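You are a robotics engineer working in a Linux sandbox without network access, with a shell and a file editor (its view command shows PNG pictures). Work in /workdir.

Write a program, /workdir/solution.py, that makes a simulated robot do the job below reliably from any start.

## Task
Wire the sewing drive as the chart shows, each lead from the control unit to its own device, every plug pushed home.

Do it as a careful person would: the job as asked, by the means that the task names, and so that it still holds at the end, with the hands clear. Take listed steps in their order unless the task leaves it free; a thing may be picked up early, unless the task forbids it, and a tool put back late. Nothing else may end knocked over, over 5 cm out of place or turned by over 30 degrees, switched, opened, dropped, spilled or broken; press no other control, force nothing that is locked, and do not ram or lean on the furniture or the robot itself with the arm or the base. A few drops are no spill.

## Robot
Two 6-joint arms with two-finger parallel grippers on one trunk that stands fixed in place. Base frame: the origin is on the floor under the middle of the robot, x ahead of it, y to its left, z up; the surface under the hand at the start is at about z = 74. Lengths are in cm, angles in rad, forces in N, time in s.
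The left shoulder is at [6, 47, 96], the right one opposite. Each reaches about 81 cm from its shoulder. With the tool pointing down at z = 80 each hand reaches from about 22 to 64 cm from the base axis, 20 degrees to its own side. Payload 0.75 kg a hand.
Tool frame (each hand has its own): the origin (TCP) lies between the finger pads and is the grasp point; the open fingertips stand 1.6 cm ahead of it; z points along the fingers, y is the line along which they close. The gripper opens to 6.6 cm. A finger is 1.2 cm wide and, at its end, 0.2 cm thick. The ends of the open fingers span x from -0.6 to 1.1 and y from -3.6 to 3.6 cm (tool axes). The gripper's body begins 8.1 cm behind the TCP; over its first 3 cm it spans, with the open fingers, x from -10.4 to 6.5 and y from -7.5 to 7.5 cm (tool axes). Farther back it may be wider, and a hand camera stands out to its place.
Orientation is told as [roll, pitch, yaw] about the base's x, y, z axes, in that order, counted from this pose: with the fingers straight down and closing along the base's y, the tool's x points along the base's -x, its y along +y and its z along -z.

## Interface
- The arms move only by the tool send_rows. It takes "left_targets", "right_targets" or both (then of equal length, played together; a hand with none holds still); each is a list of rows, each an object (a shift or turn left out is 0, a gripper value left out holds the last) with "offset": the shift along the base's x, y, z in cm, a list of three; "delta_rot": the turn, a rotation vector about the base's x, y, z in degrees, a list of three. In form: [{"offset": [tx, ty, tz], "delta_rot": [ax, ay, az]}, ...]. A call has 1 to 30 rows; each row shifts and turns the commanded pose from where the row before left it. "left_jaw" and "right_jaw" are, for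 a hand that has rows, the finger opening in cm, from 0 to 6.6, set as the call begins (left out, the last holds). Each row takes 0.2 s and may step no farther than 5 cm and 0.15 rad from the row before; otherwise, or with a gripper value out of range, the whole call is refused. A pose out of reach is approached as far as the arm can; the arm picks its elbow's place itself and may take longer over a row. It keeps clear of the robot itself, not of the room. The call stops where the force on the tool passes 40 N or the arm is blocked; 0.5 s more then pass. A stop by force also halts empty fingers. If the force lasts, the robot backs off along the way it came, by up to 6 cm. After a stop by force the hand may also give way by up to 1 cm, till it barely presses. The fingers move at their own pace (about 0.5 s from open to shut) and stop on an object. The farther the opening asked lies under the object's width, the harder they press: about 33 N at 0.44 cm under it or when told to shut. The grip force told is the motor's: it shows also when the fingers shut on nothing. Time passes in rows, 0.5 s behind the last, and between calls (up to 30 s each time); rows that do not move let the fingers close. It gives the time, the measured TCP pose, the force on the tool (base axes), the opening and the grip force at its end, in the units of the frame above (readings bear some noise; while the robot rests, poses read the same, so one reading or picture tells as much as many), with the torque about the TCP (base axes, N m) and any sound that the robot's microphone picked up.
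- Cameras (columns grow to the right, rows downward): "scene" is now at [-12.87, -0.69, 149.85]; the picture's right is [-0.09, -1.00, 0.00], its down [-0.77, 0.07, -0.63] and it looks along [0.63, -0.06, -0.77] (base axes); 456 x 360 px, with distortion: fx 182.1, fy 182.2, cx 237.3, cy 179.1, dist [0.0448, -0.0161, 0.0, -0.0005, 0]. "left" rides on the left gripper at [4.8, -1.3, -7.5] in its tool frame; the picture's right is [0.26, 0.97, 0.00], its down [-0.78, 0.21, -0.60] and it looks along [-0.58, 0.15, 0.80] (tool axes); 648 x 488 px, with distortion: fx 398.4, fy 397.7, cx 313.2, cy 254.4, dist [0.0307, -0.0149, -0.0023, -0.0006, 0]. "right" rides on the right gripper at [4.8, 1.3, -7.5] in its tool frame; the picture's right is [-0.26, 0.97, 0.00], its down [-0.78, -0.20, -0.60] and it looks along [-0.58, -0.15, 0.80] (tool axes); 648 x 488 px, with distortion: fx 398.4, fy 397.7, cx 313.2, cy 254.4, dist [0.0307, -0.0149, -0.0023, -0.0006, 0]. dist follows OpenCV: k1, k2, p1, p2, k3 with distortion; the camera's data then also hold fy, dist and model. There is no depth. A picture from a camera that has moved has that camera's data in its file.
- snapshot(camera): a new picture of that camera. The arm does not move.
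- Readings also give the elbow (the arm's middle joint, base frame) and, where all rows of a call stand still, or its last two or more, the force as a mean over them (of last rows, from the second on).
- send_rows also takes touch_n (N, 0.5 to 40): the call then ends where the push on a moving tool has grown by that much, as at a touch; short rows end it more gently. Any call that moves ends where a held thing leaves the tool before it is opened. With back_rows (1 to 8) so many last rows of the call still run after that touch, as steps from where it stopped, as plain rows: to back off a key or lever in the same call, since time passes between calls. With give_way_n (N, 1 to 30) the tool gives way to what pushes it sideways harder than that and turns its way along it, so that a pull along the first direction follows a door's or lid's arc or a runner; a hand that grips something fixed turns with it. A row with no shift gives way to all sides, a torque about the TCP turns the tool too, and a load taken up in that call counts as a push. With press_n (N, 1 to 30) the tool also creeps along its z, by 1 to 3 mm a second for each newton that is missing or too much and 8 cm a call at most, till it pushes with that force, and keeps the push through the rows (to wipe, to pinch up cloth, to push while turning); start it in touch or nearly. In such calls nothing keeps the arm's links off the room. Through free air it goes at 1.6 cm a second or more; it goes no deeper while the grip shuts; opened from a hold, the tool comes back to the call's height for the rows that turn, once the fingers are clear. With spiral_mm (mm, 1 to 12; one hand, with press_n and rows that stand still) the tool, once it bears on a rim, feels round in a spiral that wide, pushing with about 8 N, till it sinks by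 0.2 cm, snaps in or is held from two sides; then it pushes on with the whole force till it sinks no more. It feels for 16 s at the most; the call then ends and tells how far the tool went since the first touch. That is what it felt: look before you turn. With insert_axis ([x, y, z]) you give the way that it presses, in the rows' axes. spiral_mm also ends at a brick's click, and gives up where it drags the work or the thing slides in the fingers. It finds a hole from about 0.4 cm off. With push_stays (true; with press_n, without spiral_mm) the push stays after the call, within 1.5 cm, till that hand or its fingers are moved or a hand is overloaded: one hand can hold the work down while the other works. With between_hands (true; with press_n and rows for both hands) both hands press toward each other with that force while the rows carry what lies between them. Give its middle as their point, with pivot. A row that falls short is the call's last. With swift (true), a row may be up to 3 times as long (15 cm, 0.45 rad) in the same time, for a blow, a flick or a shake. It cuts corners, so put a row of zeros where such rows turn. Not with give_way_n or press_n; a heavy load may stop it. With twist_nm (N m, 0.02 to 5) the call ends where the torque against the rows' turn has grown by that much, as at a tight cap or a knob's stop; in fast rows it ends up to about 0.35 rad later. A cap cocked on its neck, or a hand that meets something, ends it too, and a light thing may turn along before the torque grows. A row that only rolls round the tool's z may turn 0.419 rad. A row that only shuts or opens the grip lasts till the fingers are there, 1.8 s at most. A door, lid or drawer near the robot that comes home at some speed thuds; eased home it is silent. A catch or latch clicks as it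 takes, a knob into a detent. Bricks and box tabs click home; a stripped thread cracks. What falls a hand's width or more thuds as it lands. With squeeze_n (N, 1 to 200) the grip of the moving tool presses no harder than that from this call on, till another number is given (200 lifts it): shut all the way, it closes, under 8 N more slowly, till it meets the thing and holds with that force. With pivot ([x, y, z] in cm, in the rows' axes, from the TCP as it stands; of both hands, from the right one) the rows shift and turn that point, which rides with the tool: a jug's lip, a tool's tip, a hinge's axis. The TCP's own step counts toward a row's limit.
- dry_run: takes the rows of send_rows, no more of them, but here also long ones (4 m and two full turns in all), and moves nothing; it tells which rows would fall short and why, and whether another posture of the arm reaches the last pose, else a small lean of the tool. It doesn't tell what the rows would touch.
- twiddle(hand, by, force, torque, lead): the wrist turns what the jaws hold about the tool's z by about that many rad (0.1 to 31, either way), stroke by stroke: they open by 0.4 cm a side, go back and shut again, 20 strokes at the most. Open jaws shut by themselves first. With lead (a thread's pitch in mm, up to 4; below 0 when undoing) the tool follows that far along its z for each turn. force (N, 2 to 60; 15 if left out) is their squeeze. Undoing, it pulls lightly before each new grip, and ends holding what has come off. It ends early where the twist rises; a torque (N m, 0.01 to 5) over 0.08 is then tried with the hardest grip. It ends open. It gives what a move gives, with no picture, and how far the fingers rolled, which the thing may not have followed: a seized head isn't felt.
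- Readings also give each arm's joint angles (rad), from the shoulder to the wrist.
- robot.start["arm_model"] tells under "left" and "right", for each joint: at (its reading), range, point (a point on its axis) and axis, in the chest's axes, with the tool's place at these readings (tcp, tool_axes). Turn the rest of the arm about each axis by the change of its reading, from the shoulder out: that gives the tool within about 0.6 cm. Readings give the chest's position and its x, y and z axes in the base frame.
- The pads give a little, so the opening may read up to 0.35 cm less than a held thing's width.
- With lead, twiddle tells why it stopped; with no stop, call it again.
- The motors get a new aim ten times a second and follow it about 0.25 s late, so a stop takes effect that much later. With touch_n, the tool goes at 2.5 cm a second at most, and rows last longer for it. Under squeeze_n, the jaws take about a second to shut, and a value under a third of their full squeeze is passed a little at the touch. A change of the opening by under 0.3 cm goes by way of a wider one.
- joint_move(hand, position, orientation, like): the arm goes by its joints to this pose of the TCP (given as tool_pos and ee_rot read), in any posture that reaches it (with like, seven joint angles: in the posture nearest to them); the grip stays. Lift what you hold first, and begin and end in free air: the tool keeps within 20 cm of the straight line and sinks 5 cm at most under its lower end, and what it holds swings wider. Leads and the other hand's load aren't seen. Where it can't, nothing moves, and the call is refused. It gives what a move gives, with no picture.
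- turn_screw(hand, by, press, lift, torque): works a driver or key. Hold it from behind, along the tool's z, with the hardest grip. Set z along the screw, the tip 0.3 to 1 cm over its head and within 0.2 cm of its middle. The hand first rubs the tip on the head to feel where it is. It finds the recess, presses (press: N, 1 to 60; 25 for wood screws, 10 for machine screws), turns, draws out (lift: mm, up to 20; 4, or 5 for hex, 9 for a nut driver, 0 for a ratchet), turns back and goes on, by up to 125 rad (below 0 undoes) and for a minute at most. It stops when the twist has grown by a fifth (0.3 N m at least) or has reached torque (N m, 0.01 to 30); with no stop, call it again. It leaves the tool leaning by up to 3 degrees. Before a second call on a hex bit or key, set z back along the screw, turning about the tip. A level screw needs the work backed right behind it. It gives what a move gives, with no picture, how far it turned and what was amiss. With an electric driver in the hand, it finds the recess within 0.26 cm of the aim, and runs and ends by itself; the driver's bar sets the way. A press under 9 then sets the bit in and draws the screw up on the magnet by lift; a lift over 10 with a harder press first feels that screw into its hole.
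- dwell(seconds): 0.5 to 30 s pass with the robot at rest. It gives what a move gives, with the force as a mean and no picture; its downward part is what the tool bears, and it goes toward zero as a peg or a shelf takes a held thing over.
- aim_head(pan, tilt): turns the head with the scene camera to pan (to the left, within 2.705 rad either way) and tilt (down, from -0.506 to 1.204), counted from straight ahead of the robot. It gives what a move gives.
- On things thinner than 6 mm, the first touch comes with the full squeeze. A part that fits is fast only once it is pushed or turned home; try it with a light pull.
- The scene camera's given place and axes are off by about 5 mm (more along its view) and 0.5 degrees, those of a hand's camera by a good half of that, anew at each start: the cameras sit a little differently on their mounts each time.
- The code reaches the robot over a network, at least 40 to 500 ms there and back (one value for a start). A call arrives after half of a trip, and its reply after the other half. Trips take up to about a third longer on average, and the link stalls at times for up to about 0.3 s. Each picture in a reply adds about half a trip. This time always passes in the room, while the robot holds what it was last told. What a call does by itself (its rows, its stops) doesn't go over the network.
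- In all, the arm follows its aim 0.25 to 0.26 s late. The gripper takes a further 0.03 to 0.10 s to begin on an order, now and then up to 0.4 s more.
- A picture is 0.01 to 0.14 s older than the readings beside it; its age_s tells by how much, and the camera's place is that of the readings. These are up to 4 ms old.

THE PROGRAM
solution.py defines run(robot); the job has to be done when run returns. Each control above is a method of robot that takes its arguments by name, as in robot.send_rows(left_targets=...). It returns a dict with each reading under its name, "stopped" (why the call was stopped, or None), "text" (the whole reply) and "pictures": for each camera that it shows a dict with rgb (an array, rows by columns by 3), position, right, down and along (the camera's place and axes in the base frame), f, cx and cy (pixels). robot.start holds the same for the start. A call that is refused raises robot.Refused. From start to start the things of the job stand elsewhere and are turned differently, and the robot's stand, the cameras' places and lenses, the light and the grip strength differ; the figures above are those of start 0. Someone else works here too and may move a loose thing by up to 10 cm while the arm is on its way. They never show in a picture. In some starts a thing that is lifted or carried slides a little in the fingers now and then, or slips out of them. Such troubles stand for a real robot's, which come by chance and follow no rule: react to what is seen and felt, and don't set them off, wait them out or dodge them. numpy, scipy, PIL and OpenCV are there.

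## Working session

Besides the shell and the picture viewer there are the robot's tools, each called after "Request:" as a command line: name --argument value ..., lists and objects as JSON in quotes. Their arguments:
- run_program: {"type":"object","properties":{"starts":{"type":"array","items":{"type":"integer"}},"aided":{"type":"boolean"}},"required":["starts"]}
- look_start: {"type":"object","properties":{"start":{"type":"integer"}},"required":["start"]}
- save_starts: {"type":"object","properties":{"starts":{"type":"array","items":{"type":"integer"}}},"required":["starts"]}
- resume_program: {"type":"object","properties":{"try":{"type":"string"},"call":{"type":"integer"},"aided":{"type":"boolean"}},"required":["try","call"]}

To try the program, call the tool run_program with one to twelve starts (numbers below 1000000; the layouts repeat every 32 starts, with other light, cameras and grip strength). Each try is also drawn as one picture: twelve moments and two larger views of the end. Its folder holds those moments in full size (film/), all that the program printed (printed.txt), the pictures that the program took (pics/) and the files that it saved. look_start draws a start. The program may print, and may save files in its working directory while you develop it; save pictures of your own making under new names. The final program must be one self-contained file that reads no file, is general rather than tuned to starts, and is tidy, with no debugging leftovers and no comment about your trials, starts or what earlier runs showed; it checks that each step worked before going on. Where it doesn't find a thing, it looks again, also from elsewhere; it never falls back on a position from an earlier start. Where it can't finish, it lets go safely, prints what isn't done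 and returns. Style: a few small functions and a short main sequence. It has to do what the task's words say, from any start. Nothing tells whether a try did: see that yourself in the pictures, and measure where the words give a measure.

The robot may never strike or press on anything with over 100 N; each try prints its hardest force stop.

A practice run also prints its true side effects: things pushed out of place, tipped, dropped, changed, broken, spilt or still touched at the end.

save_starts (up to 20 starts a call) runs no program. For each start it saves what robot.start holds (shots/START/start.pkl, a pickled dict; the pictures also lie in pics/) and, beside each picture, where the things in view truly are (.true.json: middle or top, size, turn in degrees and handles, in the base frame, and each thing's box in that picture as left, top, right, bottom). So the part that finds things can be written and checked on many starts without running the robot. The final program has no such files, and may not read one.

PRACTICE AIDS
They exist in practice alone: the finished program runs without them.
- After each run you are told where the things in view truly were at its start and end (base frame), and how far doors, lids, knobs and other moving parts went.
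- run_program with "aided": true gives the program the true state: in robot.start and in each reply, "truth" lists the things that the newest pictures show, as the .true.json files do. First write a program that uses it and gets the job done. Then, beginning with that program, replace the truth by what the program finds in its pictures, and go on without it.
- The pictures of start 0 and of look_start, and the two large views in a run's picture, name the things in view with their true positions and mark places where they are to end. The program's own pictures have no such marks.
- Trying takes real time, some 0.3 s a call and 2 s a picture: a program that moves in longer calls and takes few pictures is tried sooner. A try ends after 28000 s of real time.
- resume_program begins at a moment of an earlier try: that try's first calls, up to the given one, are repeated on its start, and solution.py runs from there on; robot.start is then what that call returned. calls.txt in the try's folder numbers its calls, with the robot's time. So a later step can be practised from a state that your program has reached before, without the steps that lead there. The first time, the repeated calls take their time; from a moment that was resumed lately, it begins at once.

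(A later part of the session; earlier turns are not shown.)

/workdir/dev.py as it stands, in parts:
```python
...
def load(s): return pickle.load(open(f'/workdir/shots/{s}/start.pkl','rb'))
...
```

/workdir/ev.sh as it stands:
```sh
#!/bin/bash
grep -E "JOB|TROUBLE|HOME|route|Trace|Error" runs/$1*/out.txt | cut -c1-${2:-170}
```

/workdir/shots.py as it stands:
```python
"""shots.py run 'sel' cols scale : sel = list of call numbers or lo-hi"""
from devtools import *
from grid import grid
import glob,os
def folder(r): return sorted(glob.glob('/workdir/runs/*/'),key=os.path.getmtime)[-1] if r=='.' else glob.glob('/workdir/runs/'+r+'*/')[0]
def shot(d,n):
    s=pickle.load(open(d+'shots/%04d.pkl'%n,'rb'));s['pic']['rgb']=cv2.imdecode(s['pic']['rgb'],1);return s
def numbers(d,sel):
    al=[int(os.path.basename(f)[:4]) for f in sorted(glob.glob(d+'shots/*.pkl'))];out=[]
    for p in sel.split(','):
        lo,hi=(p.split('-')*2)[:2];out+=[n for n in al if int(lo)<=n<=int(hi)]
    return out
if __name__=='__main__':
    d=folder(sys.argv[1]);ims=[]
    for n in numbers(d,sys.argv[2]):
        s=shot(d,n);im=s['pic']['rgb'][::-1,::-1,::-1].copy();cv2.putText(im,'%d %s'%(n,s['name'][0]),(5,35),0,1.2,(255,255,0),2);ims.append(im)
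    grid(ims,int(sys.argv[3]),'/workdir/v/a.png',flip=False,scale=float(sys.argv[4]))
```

```bash
cd /workdir; for s in 0 5 6; do echo == $s; ./ev.sh 015_start$s 190; done
```

```text
== 0
37 JOB right yellow cost 18.7 grasp 17.4 -0.10 pitch 28  lean 0.0 crossed  from (-7.5 -29.1 0.8 yaw -100) to 8.40
73 HOME yellow 8.40
75 JOB right red cost 20.9 grasp 20.4 -0.10 pitch 28  lean -0.0 crossed  from (-18.6 -21.6 0.7 yaw 119) to 4.20
107 HOME red 4.20
113 JOB right white cost 20.3 grasp 20.3 -0.95 pitch 0  lean -0.0 crossed  from (-9.1 -1.5 0.8 yaw 70) to -8.40
141 HOME white -8.40
143 JOB right white cost 8.3 grasp 7.8 -0.10 pitch 10  lean -0.0 crossed  from (-10.2 0.0 0.8 yaw 40) to -39.50
170 HOME white -39.50
176 JOB right blue cost 18.7 grasp 11.0 -0.10 pitch 28 back lean 0.0 crossed  from (-5.4 11.9 0.7 yaw -120) to (-18.0 3.0 0.7 yaw 180)
190 JOB right blue cost 6.5 grasp 6.5 -0.10 pitch 20  lean 0.0 crossed  from (-18.1 2.9 0.7 yaw -160) to 0.00
222 HOME blue 0.00
226 JOB right red cost 16.6 grasp 8.3 -0.10 pitch -14 back lean 0.0   from (-22.8 -24.7 0.7 yaw -149) to (-19.5 7.0 0.7 yaw 180)
242 JOB left red cost 13.9 grasp 6.4 -0.55 pitch 20 back lean -0.0 crossed  from (-17.8 6.9 0.7 yaw 119) to (-19.5 13.0 0.7 yaw 180)
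256 JOB left red cost 10.2 grasp 8.7 -0.10 pitch 20  lean -0.0 crossed  from (-17.4 12.3 0.7 yaw 130) to 22.50
286 HOME red 22.50
288 JOB left green cost 20.7 grasp 13.0 -0.10 pitch 35  lean -0.0 crossed  from (-15.6 45.0 0.8 yaw 100) to -4.20
367 TROUBLE the left arm fell short: stopped in row 4 (left hand): the force on the tool passed its limit at 40 N (the readings are from after the stop); the commanded pose is now the measur
376 JOB right green cost 15.3 grasp 10.8 0.35 pitch 20  lean 0.0   from (-2.4 -4.1 3.2 yaw 0) to -4.20
384 TROUBLE the right arm fell short: stopped in row 4 (right hand): the force on the tool passed its limit at 40 N (the readings are from after the stop); the commanded pose is now the meas
392 JOB right green cost 19.7 grasp 15.3 -0.10 pitch 10  lean -0.0   from (-2.5 -4.2 3.2 yaw 0) to -4.20
447 HOME green -4.20
456 JOB left green cost 18.1 grasp 9.6 -0.10 pitch 20  lean -0.0 crossed  from (-16.5 28.4 0.8 yaw 80) to (-15.0 14.8 0.8 yaw 90)
470 JOB right green cost 7.6 grasp 5.5 -0.10 pitch 20  lean -0.0 crossed  from (-14.8 15.0 0.8 yaw 90) to -30.50
503 HOME green -30.50
507 JOB right yellow cost 22.1 grasp 13.3 0.35 pitch -14 back lean 0.0 crossed  from (-21.1 -20.4 0.8 yaw -149) to (-19.5 2.8 0.8 yaw -120)
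521 JOB left yellow cost 8.8 grasp 6.7 -0.10 pitch 0  lean -0.0 crossed  from (-22.9 4.1 0.8 yaw 170) to 37.00
577 HOME yellow 37.00
== 5
39 JOB right red cost 19.8 grasp 16.4 -0.55 pitch 40  lean -0.0 crossed  from (-14.5 -8.1 0.7 yaw 80) to 4.20
86 HOME red 4.20
89 JOB left blue cost 18.2 grasp 14.7 -0.55 pitch 40  lean 0.0 crossed  from (-6.7 9.5 0.7 yaw -69) to 0.00
120 HOME blue 0.00
123 JOB left red cost 16.7 grasp 13.4 -0.55 pitch 40  lean 0.0 crossed  from (-8.7 -8.5 0.7 yaw -19) to 22.50
152 HOME red 22.50
154 JOB left blue cost 13.3 grasp 4.5 -0.10 pitch 28  lean 0.0   from (-3.4 10.5 0.7 yaw -10) to (-9.0 -5.9 0.7 yaw -59)
168 JOB right blue cost 0.3 grasp 0.3 -0.10 pitch 10  lean -0.0   from (-8.4 -6.3 0.7 yaw 109) to -20.00
278 TROUBLE the blue plug does not go into the panel socket of the device
285 JOB right blue cost 6.3 grasp 6.3 -0.10 pitch 10  lean 0.0 crossed  from (-11.5 -9.7 0.7 yaw -40) to -20.00
314 HOME blue -20.00
316 JOB right yellow cost 14.7 grasp 9.4 -0.10 pitch 40  lean 0.0 crossed  from (-12.0 -36.4 0.8 yaw -90) to 8.40
391 TROUBLE the right arm fell short: stopped in row 4 (right hand): the force on the tool passed its limit at 40 N (the readings are from after the stop); the commanded pose is now the meas
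400 JOB left yellow cost 10.3 grasp 7.3 -0.10 pitch 35  lean -0.0   from (-2.0 8.4 3.2 yaw 0) to 8.40
408 TROUBLE the left arm fell short: stopped in row 4 (left hand): the force on the tool passed its limit at 40 N (the readings are from after the stop); the commanded pose is now the measur
416 JOB left yellow cost 12.5 grasp 9.4 -0.55 pitch 28  lean 0.0   from (-2.2 8.5 3.1 yaw 0) to 8.40
424 TROUBLE the left arm fell short: stopped in row 4 (left hand): the force on the tool passed its limit at 40 N (the readings are from after the stop); the commanded pose is now the measur
432 JOB left yellow cost 14.7 grasp 11.7 0.35 pitch 40  lean 0.0   from (-2.4 8.5 3.1 yaw 0) to 8.40
440 TROUBLE the left arm fell short: stopped in row 4 (left hand): the force on the tool passed its limit at 40 N (the readings are from after the stop); the commanded pose is now the measur
448 JOB left yellow cost 17.7 grasp 14.1 -0.95 pitch 20  lean 0.0   from (-2.5 8.5 3.2 yaw 0) to 8.40
503 HOME yellow 8.40
512 JOB right yellow cost 15.6 grasp 6.9 -0.10 pitch 20 back lean 0.0 crossed  from (-9.0 -25.6 0.8 yaw -90) to (-16.5 6.1 0.8 yaw 180)
528 JOB left yellow cost 2.6 grasp 2.6 -0.10 pitch 0  lean -0.0 crossed  from (-16.5 5.9 0.8 yaw 170) to 37.00
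564 HOME yellow 37.00
567 JOB right white cost 7.1 grasp 7.1 -0.10 pitch 20  lean -0.0   from (-22.3 1.1 0.8 yaw 109) to -8.40
613 HOME white -8.40
615 JOB right white cost 4.7 grasp 4.1 -0.10 pitch 28  lean -0.0   from (-18.7 2.9 0.8 yaw 130) to -39.50
643 HOME white -39.50
646 JOB left green cost 16.6 grasp 9.4 -0.10 pitch 40  lean -0.0 crossed  from (-10.2 47.3 0.8 yaw 100) to -4.20
677 TROUBLE the left arm fell short: stopped in row 4 (left hand): the force on the tool passed its limit at 40 N (the readings are from after the stop); the commanded pose is now the measur
686 JOB right green cost 12.1 grasp 7.3 -0.10 pitch 35  lean 0.0   from (-1.9 -4.2 3.2 yaw 0) to -4.20
747 TROUBLE the right arm fell short: stopped in row 5 (right hand): the force on the tool passed its limit at 40 N (the readings are from after the stop); the commanded pose is now the meas
755 JOB right green cost 14.4 grasp 9.4 -0.55 pitch 28  lean -0.0   from (-2.4 -4.2 3.2 yaw 0) to -4.20
763 TROUBLE the right arm fell short: stopped in row 4 (right hand): the force on the tool passed its limit at 40 N (the readings are from after the stop); the commanded pose is now the meas
771 JOB right green cost 16.6 grasp 11.7 0.35 pitch 40  lean -0.0   from (-2.4 -4.2 3.1 yaw 0) to -4.20
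806 TROUBLE the right arm fell short: stopped in row 6 (right hand): the force on the tool passed its limit at 40 N (the readings are from after the stop); the commanded pose is now the meas
814 JOB right green cost 19.6 grasp 14.1 -0.95 pitch 20  lean 0.0   from (-3.2 -4.2 3.1 yaw 0) to -4.20
890 TROUBLE the right arm fell short: something holds it back
894 TROUBLE outside the right arm fell short: something holds it back
895 TROUBLE outside the right arm fell short: something holds it back
896 TROUBLE outside the right arm fell short: something holds it back
897 TROUBLE outside the right arm fell short: something holds it back
898 TROUBLE outside the right arm fell short: something holds it back
899 TROUBLE outside the right arm fell short: something holds it back
900 TROUBLE outside the right arm fell short: something holds it back
901 TROUBLE outside the right arm fell short: something holds it back
902 TROUBLE outside the right arm fell short: something holds it back
911 JOB right green cost 9.7 grasp 9.1 -0.10 pitch 28  lean 0.0 crossed  from (-18.4 -2.4 0.8 yaw -50) to -4.20
948 TROUBLE the right arm fell short: stopped in row 4 (right hand): the force on the tool passed its limit at 40 N (the readings are from after the stop); the commanded pose is now the meas
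956 JOB right green cost 18.7 grasp 18.3 -0.10 pitch 35  lean -0.0   from (-2.0 -4.2 3.2 yaw 0) to -4.20
964 TROUBLE the right arm fell short: stopped in row 4 (right hand): the force on the tool passed its limit at 40 N (the readings are from after the stop); the commanded pose is now the meas
972 JOB right green cost 20.9 grasp 20.4 -0.55 pitch 28  lean -0.0   from (-2.4 -4.2 3.2 yaw 0) to -4.20
1006 TROUBLE the right arm fell short: stopped in row 5 (right hand): the force on the tool passed its limit at 40 N (the readings are from after the stop); the commanded pose is now the mea
1014 JOB right green cost 23.1 grasp 22.7 0.35 pitch 40  lean -0.0   from (-2.5 -4.2 3.1 yaw 0) to -4.20
1100 HOME green -4.20
1105 JOB left green cost 14.7 grasp 6.1 -0.10 pitch 20 back lean -0.0 crossed  from (-10.5 24.6 0.8 yaw 50) to (-15.0 6.1 0.8 yaw 90)
1119 JOB right green cost 2.5 grasp 2.1 -0.10 pitch 20  lean -0.0 crossed  from (-14.8 6.3 0.8 yaw 80) to -30.50
1153 HOME green -30.50
1153       route 9 0.85
== 6
54 JOB right yellow cost 21.5 grasp 18.4 -0.10 pitch 40  lean 0.0   from (-8.1 -28.0 0.8 yaw -90) to 8.40
88 HOME yellow 8.40
90 JOB right white cost 21.8 grasp 21.8 -0.10 pitch 28  lean -0.0   from (-10.3 0.5 0.8 yaw 100) to -8.40
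118 HOME white -8.40
121 JOB left blue cost 13.6 grasp 10.0 -0.95 pitch 40  lean 0.0   from (-8.8 20.1 0.7 yaw -90) to 0.00
153 HOME blue 0.00
171 JOB right yellow cost 14.9 grasp 6.1 -0.10 pitch 20  lean 0.0 crossed  from (-4.8 -22.0 0.8 yaw -90) to (-19.5 -3.8 0.8 yaw -90)
186 JOB left yellow cost 2.5 grasp 2.1 -0.10 pitch 28  lean 0.0 crossed  from (-22.6 -5.5 0.8 yaw -120) to 37.00
221 HOME yellow 37.00
229 JOB left green cost 20.0 grasp 17.1 -0.10 pitch 40  lean -0.0 crossed  from (-24.0 27.0 0.8 yaw 70) to -4.20
237 TROUBLE the left arm fell short: out of reach
240 TROUBLE outside the left arm fell short: out of reach
242 JOB right green cost 19.0 grasp 18.7 -0.55 pitch 40  lean -0.0 crossed  from (-26.1 21.9 0.8 yaw 70) to -4.20
244 TROUBLE the right arm fell short: out of reach
250 JOB left green cost 20.0 grasp 17.1 -0.10 pitch 40  lean -0.0 crossed  from (-20.4 26.0 0.8 yaw 70) to -4.20
284 HOME green -4.20
290 JOB right red cost 20.4 grasp 9.5 -0.10 pitch 20  lean -0.0 crossed  from (-16.5 -25.8 0.7 yaw 90) to (-19.5 10.1 0.7 yaw 29)
307 JOB left red cost 7.3 grasp 5.9 -0.10 pitch 40  lean 0.0 crossed  from (-22.6 8.7 0.7 yaw 0) to 4.20
315 TROUBLE the left arm fell short: out of reach
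318 TROUBLE outside the left arm fell short: out of reach
319 TROUBLE outside the left arm fell short: out of reach
321 JOB right green cost 17.0 grasp 15.3 -0.10 pitch 40  lean -0.0 crossed  from (-26.1 21.0 0.8 yaw 100) to -30.50
358 HOME green -30.50
380 JOB right white cost 19.1 grasp 11.0 -0.10 pitch 20 back lean 0.0   from (-7.5 0.2 0.8 yaw -100) to (-16.5 -3.9 0.8 yaw 150)
394 JOB right white cost 1.2 grasp 0.5 -0.10 pitch 28  lean 0.0   from (-14.2 -11.2 0.8 yaw -50) to -39.50
422 HOME white -39.50
426 JOB right blue cost 20.1 grasp 12.3 0.35 pitch -14  lean 0.0 crossed  from (-5.2 -3.7 0.7 yaw -80) to (-18.0 -1.9 0.7 yaw 180)
433 TROUBLE the fingers did not close on the blue plug alone
436 TROUBLE outside the right arm fell short: something holds it back
```

```bash
cd /workdir; cat runs/018_start5/out.txt | grep -vE "look|CHECK" | cut -c1-150 | head -120
```

```text
26 chart [23.93 24.   24.   59.   72.  ] ['yellow', 'red', 'blue', 'green', 'white']
39 JOB left green cost 28.4 grasp 21.3 -0.10 pitch 40  lean -0.0 crossed  from (-10.2 47.3 0.8 yaw 100) to -4.20
41 hover fit 0.95 [-0.08  0.21 -0.07  0.98  0.05  5.53] vs truth [ 0.21 -0.06 -0.02] pitch -1.0 yaw -0.4
45 down [ 0.03 -0.01  0.1  -0.32 -0.2   0.14]
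46 width 1.35
48 hold fit True 0.88 [-0.11  0.02 -0.   -0.03 -0.37  0.28] vs truth [ 0.06  0.01 -0.06] pitch 0.1 yaw -0.3 1.35
51 hold fit True 0.94 [-0.01  0.   -0.01 -0.17  0.32  0.13] vs truth [ 0.06  0.02 -0.06] pitch 0.4 yaw 0.1 1.35
57 at rim [-0.03  0.06 -0.08 -0.06  0.02  0.06] room 0.27 [-7.4 13.1  4.8]
58   in [-2.38  0.03 -0.02 -0.01 -0.06 -0.14] [-9.2 13.5  4.7]
59   in [-1.91 -0.02 -0.06 -0.2   0.11  0.01] [-9.6 15.2  4.1]
60   in [-1.5  -0.03 -0.04 -0.23  0.26  0.04] [-12.3  17.    5. ]
STRIDE 0.0
61   drive 8 [-1.34  0.04 -0.04  0.13 -0.11 -0.31] [-12.5  12.2   2.9] None False
62   drive 8 [-1.24  0.03 -0.06  0.31 -0.42 -0.47] [-8.1  7.5  1.8] None False
63   drive 8 [-1.21  0.04 -0.08  0.48 -0.66 -0.58] [-10.7   7.5   2.5] None False
64   drive 10 [-1.11  0.03 -0.1   0.55 -0.94 -0.58] [-13.1   9.8   2.6] None False
65   drive 10 [-1.1   0.02 -0.11  0.58 -1.05 -0.58] [-17.3  14.9   5.7] None False
66   drive 12 [-1.05  0.01 -0.12  0.28 -1.18 -0.26] [-8.3 -2.2  1.8] None False
67   drive 14 [-0.94  0.   -0.11  0.03 -1.77 -0.08] [-10.3  -1.1   0.6] None False
68   drive 14 [-0.83 -0.03 -0.1  -0.3  -2.1   0.28] [-12.    1.4   1.7] None False
69   drive 14 [-0.78 -0.03 -0.12 -0.1  -2.45  0.18] [-22.2  17.6   3.9] None False
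70   drive 16 [-0.53  0.04 -0.03 -0.18 -2.95  0.16] [-18.1  11.6   3. ] None False
71   drive 16 [-0.49  0.06 -0.03  0.04 -3.23  0.09] [-15.3   5.5   0.9] None False
72   drive 18 [-0.3   0.07  0.05 -0.06 -3.97  0.1 ] [-13.   -0.7  -1.1] None False
73   drive 18 [-0.19  0.09  0.02 -0.1  -4.56  0.19] [-15.6   5.7   0.9] None False
74   drive 18 [-0.04  0.07  0.04 -0.32 -5.16  0.36] [-13.7   1.4  -1.2] None True
[[38.5, 32.0, 74.7], [51.9, -6.1, 77.2]]
PULL
77   drive 8 [-0.1   0.1   0.01 -2.3  -5.14  0.25] [ 20.2 -20.   -9.2] None False
78   drive 10 [-0.12  0.09  0.01 -3.51 -4.83  0.43] [ 16.9 -15.6  -6.7] None False
79   drive 12 [-0.14  0.08  0.03 -4.31 -4.45  0.64] [ 16.5 -10.9  -5.3] None False
80   drive 14 [-0.17  0.08  0.03 -4.91 -4.36  0.73] [ 18.5 -13.3  -6.6] None False
81   drive 16 [-0.44  0.03 -0.05 -6.03 -3.69  0.88] [16.  -7.5 -1.8] None False
82   drive 16 [-0.55 -0.02 -0.06 -7.09 -3.13  1.14] [14.9 -8.  -1.7] None False
83   drive 16 [-0.72 -0.05 -0.06 -8.14 -2.51  1.33] [15.6 -7.9 -3. ] None False
84   drive 16 [-0.81 -0.03 -0.06 -9.01 -2.13  1.46] [16.9 -7.7 -2.5] None False
85   drive 16 [-0.92 -0.06 -0.06 -9.86 -1.82  1.65] [16.3 -7.2 -2.9] None False
86   drive 16 [ -1.2   -0.11  -0.1  -10.95  -1.25   1.98] [13.3 -4.1 -2. ] None False
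87   drive 16 [ -1.47  -0.14  -0.13 -11.83  -0.81   2.05] [13.  -5.  -2.5] None False
88   drive 16 [ -1.61  -0.22  -0.16 -12.62  -0.38   2.27] [14.4 -6.1 -2.4] None False
89   drive 16 [ -1.79  -0.24  -0.14 -13.49   0.09   2.46] [13.6 -4.8 -3.7] None False
90   drive 16 [ -4.35  -1.86  -0.47 -14.44   1.64   0.4 ] [ 5.2 -5.  -3.3] None False
92 hold fit True 0.89 [ 0.05 -0.04  0.05 -0.27 -6.68  0.59] vs truth [ 0.14 -0.12 -0.18] pitch -7.4 yaw 3.0 1.35
STRIDE 0.1
93   drive 8 [ -2.83  -1.18   0.07 -15.47  -4.93   5.92] [-8.9  8.4  6.3] None False
94   drive 8 [ -2.82  -1.22   0.06 -15.59  -5.04   6.28] [-15.4  12.7   6.2] None False
95   drive 10 [ -2.78  -1.26   0.04 -15.6   -5.29   6.6 ] [-12.7   6.6   5.1] None False
96   drive 12 [ -2.75  -1.37   0.04 -15.89  -5.59   7.63] [-17.1   9.3   6.1] None False
97   drive 14 [ -2.74  -1.41   0.01 -15.66  -6.15   8.18] [-20.4  15.1   5.5] None False
98   drive 16 [ -2.76  -1.44   0.07 -15.52  -6.53   8.94] [-21.5  14.1   4.6] None False
99   drive 18 [ -2.75  -1.45   0.21 -15.23  -7.38   9.5 ] [-20.   11.3   5.7] None False
100   drive 20 [ -2.71  -1.49   0.33 -15.18  -8.07  10.23] [-21.2  10.6   2.1] None False
101   drive 22 [ -2.71  -1.49   0.53 -14.73  -8.96  10.67] [-24.   11.6   2.7] None False
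102   drive 24 [ -2.77  -1.52   0.75 -14.57 -10.01  11.21] [-3.   3.   1.3] stopped in row 1 (left hand): the arm was blocked; the commanded pose is n
103   drive 20 [ -2.68  -1.38   0.79 -13.89 -10.57  11.21] [-18.5   7.1  -2.5] None False
104   drive 20 [ -2.67  -1.36   0.85 -14.02 -10.63  11.52] [-16.8   2.4  -1.4] None False
105   drive 22 [ -2.65  -1.32   0.93 -13.85 -11.15  11.66] [-20.6   7.3  -0.9] None False
106   drive 24 [ -2.75  -1.31   0.99 -13.56 -11.59  11.72] [ 0.5 -1.9 -1.1] stopped in row 1 (left hand): the arm was blocked; the commanded pose is n
107   drive 20 [ -2.63  -1.23   1.14 -13.2  -12.23  11.9 ] [-18.1   7.7   0.8] None False
108   drive 20 [ -2.64  -1.19   1.3  -13.07 -12.66  12.17] [-22.3  12.4   2.2] None False
109   drive 22 [ -2.61  -1.18   1.44 -13.05 -13.06  12.62] [-21.2   8.6  -0.2] None False
110   drive 24 [ -2.69  -1.17   1.61 -12.92 -13.65  12.97] [-0.5  1.3  0.5] stopped in row 1 (left hand): the arm was blocked; the commanded pose is n
111   drive 20 [ -2.59  -1.09   1.8  -12.44 -14.46  13.  ] [-20.5  10.9   1.1] None False
112   drive 20 [ -2.58  -1.05   1.92 -12.31 -14.77  13.27] [-18.9   8.1  -0.3] None False
113   drive 22 [ -2.57  -1.03   2.01 -12.22 -15.18  13.27] [-18.8   5.5  -2. ] None False
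114   drive 24 [ -2.64  -1.03   2.25 -11.93 -15.91  13.74] [-1.1  1.8  1.4] stopped in row 1 (left hand): the arm was blocked; the commanded pose is n
115   drive 20 [ -2.51  -0.94   2.46 -12.05 -16.52  14.06] [-13.   -3.3  -3.8] None False
116   drive 20 [ -2.51  -0.91   2.57 -11.96 -16.98  14.25] [-15.8   1.7  -2.2] None False
117   drive 22 [ -2.49  -0.87   2.66 -11.81 -17.37  14.28] [-16.5  -1.1  -2.4] None False
118   drive 24 [ -2.56  -0.78   2.85 -11.32 -18.38  14.38] [-2.2  4.3  1.3] stopped in row 1 (left hand): the arm was blocked; the commanded pose is n
119   drive 20 [  0.15   0.9    3.87 -10.56 -20.63  16.54] [-7.4  4.1 -2.9] None False
120   drive 20 [  0.17   0.93   3.99 -10.15 -21.02  16.38] [-21.8  10.    0.5] None False
[[38.5, 32.0, 74.7], [51.7, -5.0, 81.6]]
PULL
123   drive 8 [ -2.45  -1.05   3.67 -10.43 -19.59  13.65] [ 0.5 -5.2 -7.6] None False
125 hold fit True 0.74 [ 0.01  0.03  0.09  0.   -1.96  0.78] vs truth [ 0.58 -0.22 -0.56] pitch -36.9 yaw 13.1 1.35
STRIDE 0.2
126   drive 8 [  1.01   0.84   5.17 -10.13 -21.83  18.49] [-7.  13.5  5. ] None False
127   drive 8 [  4.07   3.03   6.08  -9.83 -22.81  21.25] [-6.1 12.4  4.1] None False
128   drive 8 [  6.68   5.14   6.93  -9.5  -23.66  23.98] [-7.1 10.7  2.3] None False
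129   drive 8 [  9.2    7.34   7.93  -9.26 -24.49  26.53] [-8.5 12.2  2.2] None False
130   drive 8 [ 11.64   9.25   9.18  -9.38 -25.7   28.61] [-10.4  14.4   4.8] None False
131   drive 8 [ 13.91  11.14  10.4   -9.34 -26.75  30.6 ] [-12.4  13.6   3.2] None False
132   drive 8 [ 15.79  12.41  11.64  -9.52 -27.76  31.86] [-13.9  13.4   4.3] None False
133   drive 8 [ 17.08  12.88  12.88  -9.68 -28.66  32.3 ] [-15.7  12.3   4.4] None False
134   drive 8 [ 18.54  13.52  14.04  -9.7  -29.53  32.94] [-16.8  12.9   5. ] None False
135   drive 8 [ 19.99  14.27  15.11  -9.93 -30.27  33.5 ] [-14.7  11.6   4.7] None False
136   drive 8 [ 21.17  14.72  16.13 -10.24 -31.03  33.81] [-4.4  1.   4.1] None False
137   drive 8 [ 21.21  14.8   16.17 -10.3  -31.18  33.79] [-1.  -2.   2.6] out of reach False
138   drive 4 [ 21.39  14.91  16.19 -10.03 -31.32  33.52] [-0.2 -6.9  2.9] None False
139   drive 4 [ 21.74  15.36  16.52 -10.26 -31.47  33.66] [-12.1   6.    4.2] None False
140   drive 4 [ 21.85  15.43  16.53 -10.48 -32.    33.25] [ 3.3 -7.6  1.5] None False
141   drive 4 [ 22.1   15.52  16.7  -10.61 -32.47  33.05] [-0.2 -9.6  3.7] None False
142   drive 4 [ 22.17  15.47  16.82 -10.82 -32.58  32.54] [-9.6  1.7  3.2] None False
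143   drive 6 [ 22.32  15.44  17.05 -11.08 -32.99  32.32] [-0.9 -8.2  4. ] None False
144   drive 6 [ 22.34  15.43  17.07 -10.99 -32.97  32.09] [-10.3   1.6   4.7] None False
145   drive 8 [ 22.66  15.7   17.39 -11.06 -33.71  32.01] [ 0.5 -9.1  2.8] None False
146   drive 8 [ 22.85  15.92  17.71 -11.26 -33.98  32.04] [-11.1   3.9   6.7] None False
147   drive 8 [ 22.97  15.98  17.79 -11.19 -34.52  31.91] [-4.9 -4.7  2.4] None False
148   drive 8 [ 23.01  15.95  17.82 -11.25 -35.01  31.54] [  0.6 -10.    1.4] None False
149   drive 10 [ 23.09  15.89  17.81 -11.36 -35.23  31.13] [-6.7 -5.9  3.1] None False
150   drive 12 [ 23.58  16.47  18.55 -11.58 -35.81  31.05] [-12.1   2.3   6.9] None False
151   drive 12 [ 23.85  16.78  18.86 -11.71 -36.17  30.99] [-16.4   2.7   7.3] None False
152   drive 12 [ 23.97  16.83  18.93 -11.84 -36.51  30.72] [-10.3  -2.1   3.8] None False
153   drive 12 [ 24.09  16.8   19.09 -12.09 -36.71  30.27] [-5.3 -6.6  4.4] None False
[[44.3, 26.8, 74.8], [75.4, 11.1, 96.8]]
PULL
156   drive 8 [ 23.65  16.26  18.75 -13.15 -35.57  30.01] [ 13.3 -12.4  -5.5] None False
157   drive 8 [ 23.1   15.54  18.29 -13.84 -34.5   29.42] [ 16.3 -13.7  -5.9] None False
158   drive 8 [ 22.49  14.73  17.84 -14.61 -33.56  28.84] [ 16.5 -14.3  -5.1] None False
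159   drive 8 [ 21.83  13.91  17.43 -15.29 -32.52  28.46] [ 15.4 -15.4  -6.3] None False
160   drive 8 [ 21.07  13.    16.9  -16.06 -31.43  27.93] [ 17.1 -15.2  -6.2] None False
161   drive 8 [ 20.27  12.07  16.49 -16.52 -30.29  27.37] [ 14.6 -14.5  -5.6] None False
162   drive 8 [ 19.38  11.01  16.   -17.1  -29.01  26.81] [ 13.2 -14.1  -6.1] None False
163   drive 8 [ 18.35   9.78  15.42 -17.67 -27.81  26.18] [ 15.7 -15.5  -7.2] None False
164   drive 8 [ 17.38   8.81  14.87 -18.17 -26.49  25.58] [ 14.  -15.3  -6.4] None False
165   drive 8 [ 16.29   7.82  13.81 -18.42 -24.94  25.16] [ 17.  -18.5  -8.9] None False
166   drive 8 [ 15.15   6.83  12.81 -18.8  -23.3   24.56] [ 16.4 -18.4  -7.9] None False
167   drive 8 [ 13.8    5.88  11.68 -18.87 -21.66  23.72] [ 16.  -19.5  -9.1] None False
168   drive 8 [ 12.28   4.97  10.54 -19.23 -19.86  22.96] [ 14.7 -19.3  -8.1] None False
```

```bash
cd /workdir; python3 - <<'E'
import json,glob
f=sorted(glob.glob('shots/7/**/*scene*.true.json',recursive=True))
print(f)
for t in json.load(open(f[0])): print(t)
E
tail -5 runs/018_start5/calls.txt | cut -c1-600; cat t16.py
```

```text
['shots/7/pics/000_scene.true.json']
time_s
things
174 196.6 s send_rows
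175 197.5 s send_rows
176 198.3 s send_rows
177 199.2 s send_rows
178 199.3 s snapshot
from shots import *
import sys
# history of seated plugs' true x
for r in sys.argv[1:]:
    d=folder(r);hist={}
    for n in numbers(d,'0-5000'):
        s=pickle.load(open(d+'shots/%04d.pkl'%n,'rb'))
        if s['bench'] is None: continue
        B=np.linalg.inv(s['bench'])
        for t in s['truth'] or []:
            if t['name'].endswith('plug'):
                c=(B@np.r_[t['centre'],1])[:3]
                if abs(c[2]-3.2)<0.3 and c[0]>-2.7 and abs(t['tilt']-90)<4:
                    h=hist.setdefault((t['name'][:-5],round(c[1])),[])
                    if not h or abs(h[-1][1]-c[0])>0.05: h.append((n,round(c[0],2)))
    print(r)
    for k in sorted(hist): print('  ',k,' '.join('%d:%.1f'%x for x in hist[k]))
```

```bash
cd /workdir; python3 - <<'E'
import json,glob
for s in (0,7):
    f=sorted(glob.glob('shots/%d/**/*scene*.true.json'%s,recursive=True))
    for t in json.load(open(f[0]))['things']: print({k:v for k,v in t.items() if k!='box'})
E
```

```text
{'name': 'yellow lead', 'centre': [39.9, -23.1, 74.3], 'corners': [[36.6, -33.3, 74.7], [40.3, -33.8, 74.7], [42.7, -14.6, 74.2], [39.4, -14.2, 74.2]], 'top_z': 74.7}
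{'name': 'yellow plug', 'centre': [36.1, -36.6, 74.7], 'size': [1.5, 1.5, 7.0], 'yaw': 172.0, 'tilt': 90, 'foot_top_z': [74.0, 75.5]}
{'name': 'yellow plug', 'centre': [39.9, -37.1, 74.7], 'size': [1.5, 1.5, 7.0], 'yaw': 172.0, 'tilt': 90, 'foot_top_z': [74.0, 75.5]}
{'name': 'red lead', 'centre': [32.7, -40.9, 74.3], 'corners': [[26.4, -32.2, 74.7], [34.9, -49.7, 74.2], [38.1, -47.7, 74.2], [29.9, -30.6, 74.7]], 'top_z': 74.7}
{'name': 'red plug', 'centre': [25.5, -30.2, 74.7], 'size': [2.0, 1.4, 4.9], 'yaw': 26.0, 'tilt': 90, 'foot_top_z': [74.0, 75.4]}
{'name': 'red plug', 'centre': [28.9, -28.5, 74.7], 'size': [2.0, 1.4, 4.9], 'yaw': 25.0, 'tilt': 90, 'foot_top_z': [74.0, 75.4]}
{'name': 'blue lead', 'centre': [45.7, 16.1, 74.3], 'corners': [[44.1, 25.4, 74.2], [43.3, 6.9, 74.7], [46.5, 4.8, 74.7], [47.0, 25.3, 74.2]], 'top_z': 74.7}
{'name': 'blue plug', 'centre': [42.0, 4.8, 74.7], 'size': [2.0, 1.4, 5.3], 'yaw': 147.0, 'tilt': 90, 'foot_top_z': [74.0, 75.4]}
{'name': 'blue plug', 'centre': [45.2, 2.8, 74.7], 'size': [2.0, 1.4, 5.3], 'yaw': 147.0, 'tilt': 90, 'foot_top_z': [74.0, 75.4]}
{'name': 'green lead', 'centre': [32.2, 25.0, 74.3], 'corners': [[28.6, 35.1, 74.7], [32.1, 15.9, 74.2], [35.3, 16.6, 74.2], [32.3, 35.7, 74.7]], 'top_z': 74.7}
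{'name': 'green plug', 'centre': [28.0, 38.3, 74.7], 'size': [1.5, 1.5, 7.0], 'yaw': 10.0, 'tilt': 90, 'foot_top_z': [74.0, 75.5]}
{'name': 'green plug', 'centre': [31.8, 39.0, 74.7], 'size': [1.5, 1.5, 7.0], 'yaw': 10.0, 'tilt': 90, 'foot_top_z': [74.0, 75.5]}
{'name': 'white lead', 'centre': [31.1, -18.2, 74.3], 'corners': [[24.3, -24.2, 74.2], [27.0, -26.1, 74.2], [39.1, -11.1, 74.7], [36.1, -8.8, 74.7]], 'top_z': 74.7}
{'name': 'white plug', 'centre': [37.5, -7.0, 74.7], 'size': [1.5, 1.5, 5.0], 'yaw': -38.0, 'tilt': 90, 'foot_top_z': [74.0, 75.5]}
{'name': 'white plug', 'centre': [40.5, -9.3, 74.7], 'size': [1.5, 1.5, 5.0], 'yaw': -38.0, 'tilt': 90, 'foot_top_z': [74.0, 75.5]}
{'name': 'wiring chart', 'centre': [64.9, -11.5, 87.3], 'size': [42.0, 19.3, 26.5], 'yaw': -90.0, 'tilt': 0, 'foot_top_z': [74.0, 100.5]}
{'name': 'yellow lead', 'centre': [33.3, -14.6, 74.3], 'corners': [[26.6, -8.5, 74.2], [38.5, -24.1, 74.7], [41.3, -21.6, 74.7], [29.4, -6.7, 74.2]], 'top_z': 74.7}
{'name': 'yellow plug', 'centre': [40.5, -26.7, 74.7], 'size': [1.5, 1.5, 7.0], 'yaw': -142.0, 'tilt': 90, 'foot_top_z': [74.0, 75.5]}
{'name': 'yellow plug', 'centre': [43.3, -24.2, 74.7], 'size': [1.5, 1.5, 7.0], 'yaw': -142.0, 'tilt': 90, 'foot_top_z': [74.0, 75.5]}
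{'name': 'red lead', 'centre': [31.9, -26.5, 74.3], 'corners': [[25.3, -18.1, 74.7], [34.5, -35.2, 74.2], [37.6, -33.1, 74.2], [28.7, -16.3, 74.7]], 'top_z': 74.7}
{'name': 'red plug', 'centre': [24.3, -16.1, 74.7], 'size': [2.0, 1.4, 4.9], 'yaw': 28.0, 'tilt': 90, 'foot_top_z': [74.0, 75.4]}
{'name': 'red plug', 'centre': [27.6, -14.3, 74.7], 'size': [2.0, 1.4, 4.9], 'yaw': 28.0, 'tilt': 90, 'foot_top_z': [74.0, 75.4]}
{'name': 'blue lead', 'centre': [38.1, 35.9, 74.4], 'corners': [[30.6, 33.1, 74.8], [38.9, 27.7, 74.7], [45.5, 38.7, 74.2], [34.9, 41.1, 74.2]], 'top_z': 74.9}
{'name': 'blue plug', 'centre': [39.9, 25.5, 74.7], 'size': [2.0, 1.4, 5.3], 'yaw': -155.0, 'tilt': 90, 'foot_top_z': [74.0, 75.4]}
{'name': 'blue plug', 'centre': [43.3, 27.1, 74.7], 'size': [2.0, 1.4, 5.3], 'yaw': -155.0, 'tilt': 90, 'foot_top_z': [74.0, 75.4]}
{'name': 'green lead', 'centre': [33.4, 32.4, 74.3], 'corners': [[31.0, 23.7, 74.2], [34.3, 23.6, 74.2], [36.2, 42.8, 74.8], [32.4, 43.1, 74.7]], 'top_z': 74.8}
{'name': 'green plug', 'centre': [32.7, 46.4, 74.7], 'size': [1.5, 1.5, 7.0], 'yaw': -5.0, 'tilt': 90, 'foot_top_z': [74.0, 75.5]}
{'name': 'green plug', 'centre': [36.5, 46.1, 74.7], 'size': [1.5, 1.5, 7.0], 'yaw': -5.0, 'tilt': 90, 'foot_top_z': [74.0, 75.5]}
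{'name': 'white lead', 'centre': [33.3, -4.4, 74.4], 'corners': [[30.8, 5.8, 74.7], [32.1, -13.2, 74.4], [35.7, -12.9, 74.2], [33.9, 6.3, 74.7]], 'top_z': 74.7}
{'name': 'white plug', 'centre': [30.4, 8.1, 74.7], 'size': [1.5, 1.5, 5.0], 'yaw': 9.0, 'tilt': 90, 'foot_top_z': [74.0, 75.5]}
{'name': 'white plug', 'centre': [33.7, 8.6, 74.7], 'size': [1.5, 1.5, 5.0], 'yaw': 5.0, 'tilt': 90, 'foot_top_z': [74.0, 75.5]}
{'name': 'wiring chart', 'centre': [64.1, -4.6, 87.3], 'size': [42.0, 19.3, 26.5], 'yaw': -88.0, 'tilt': 0, 'foot_top_z': [74.0, 100.5]}
```

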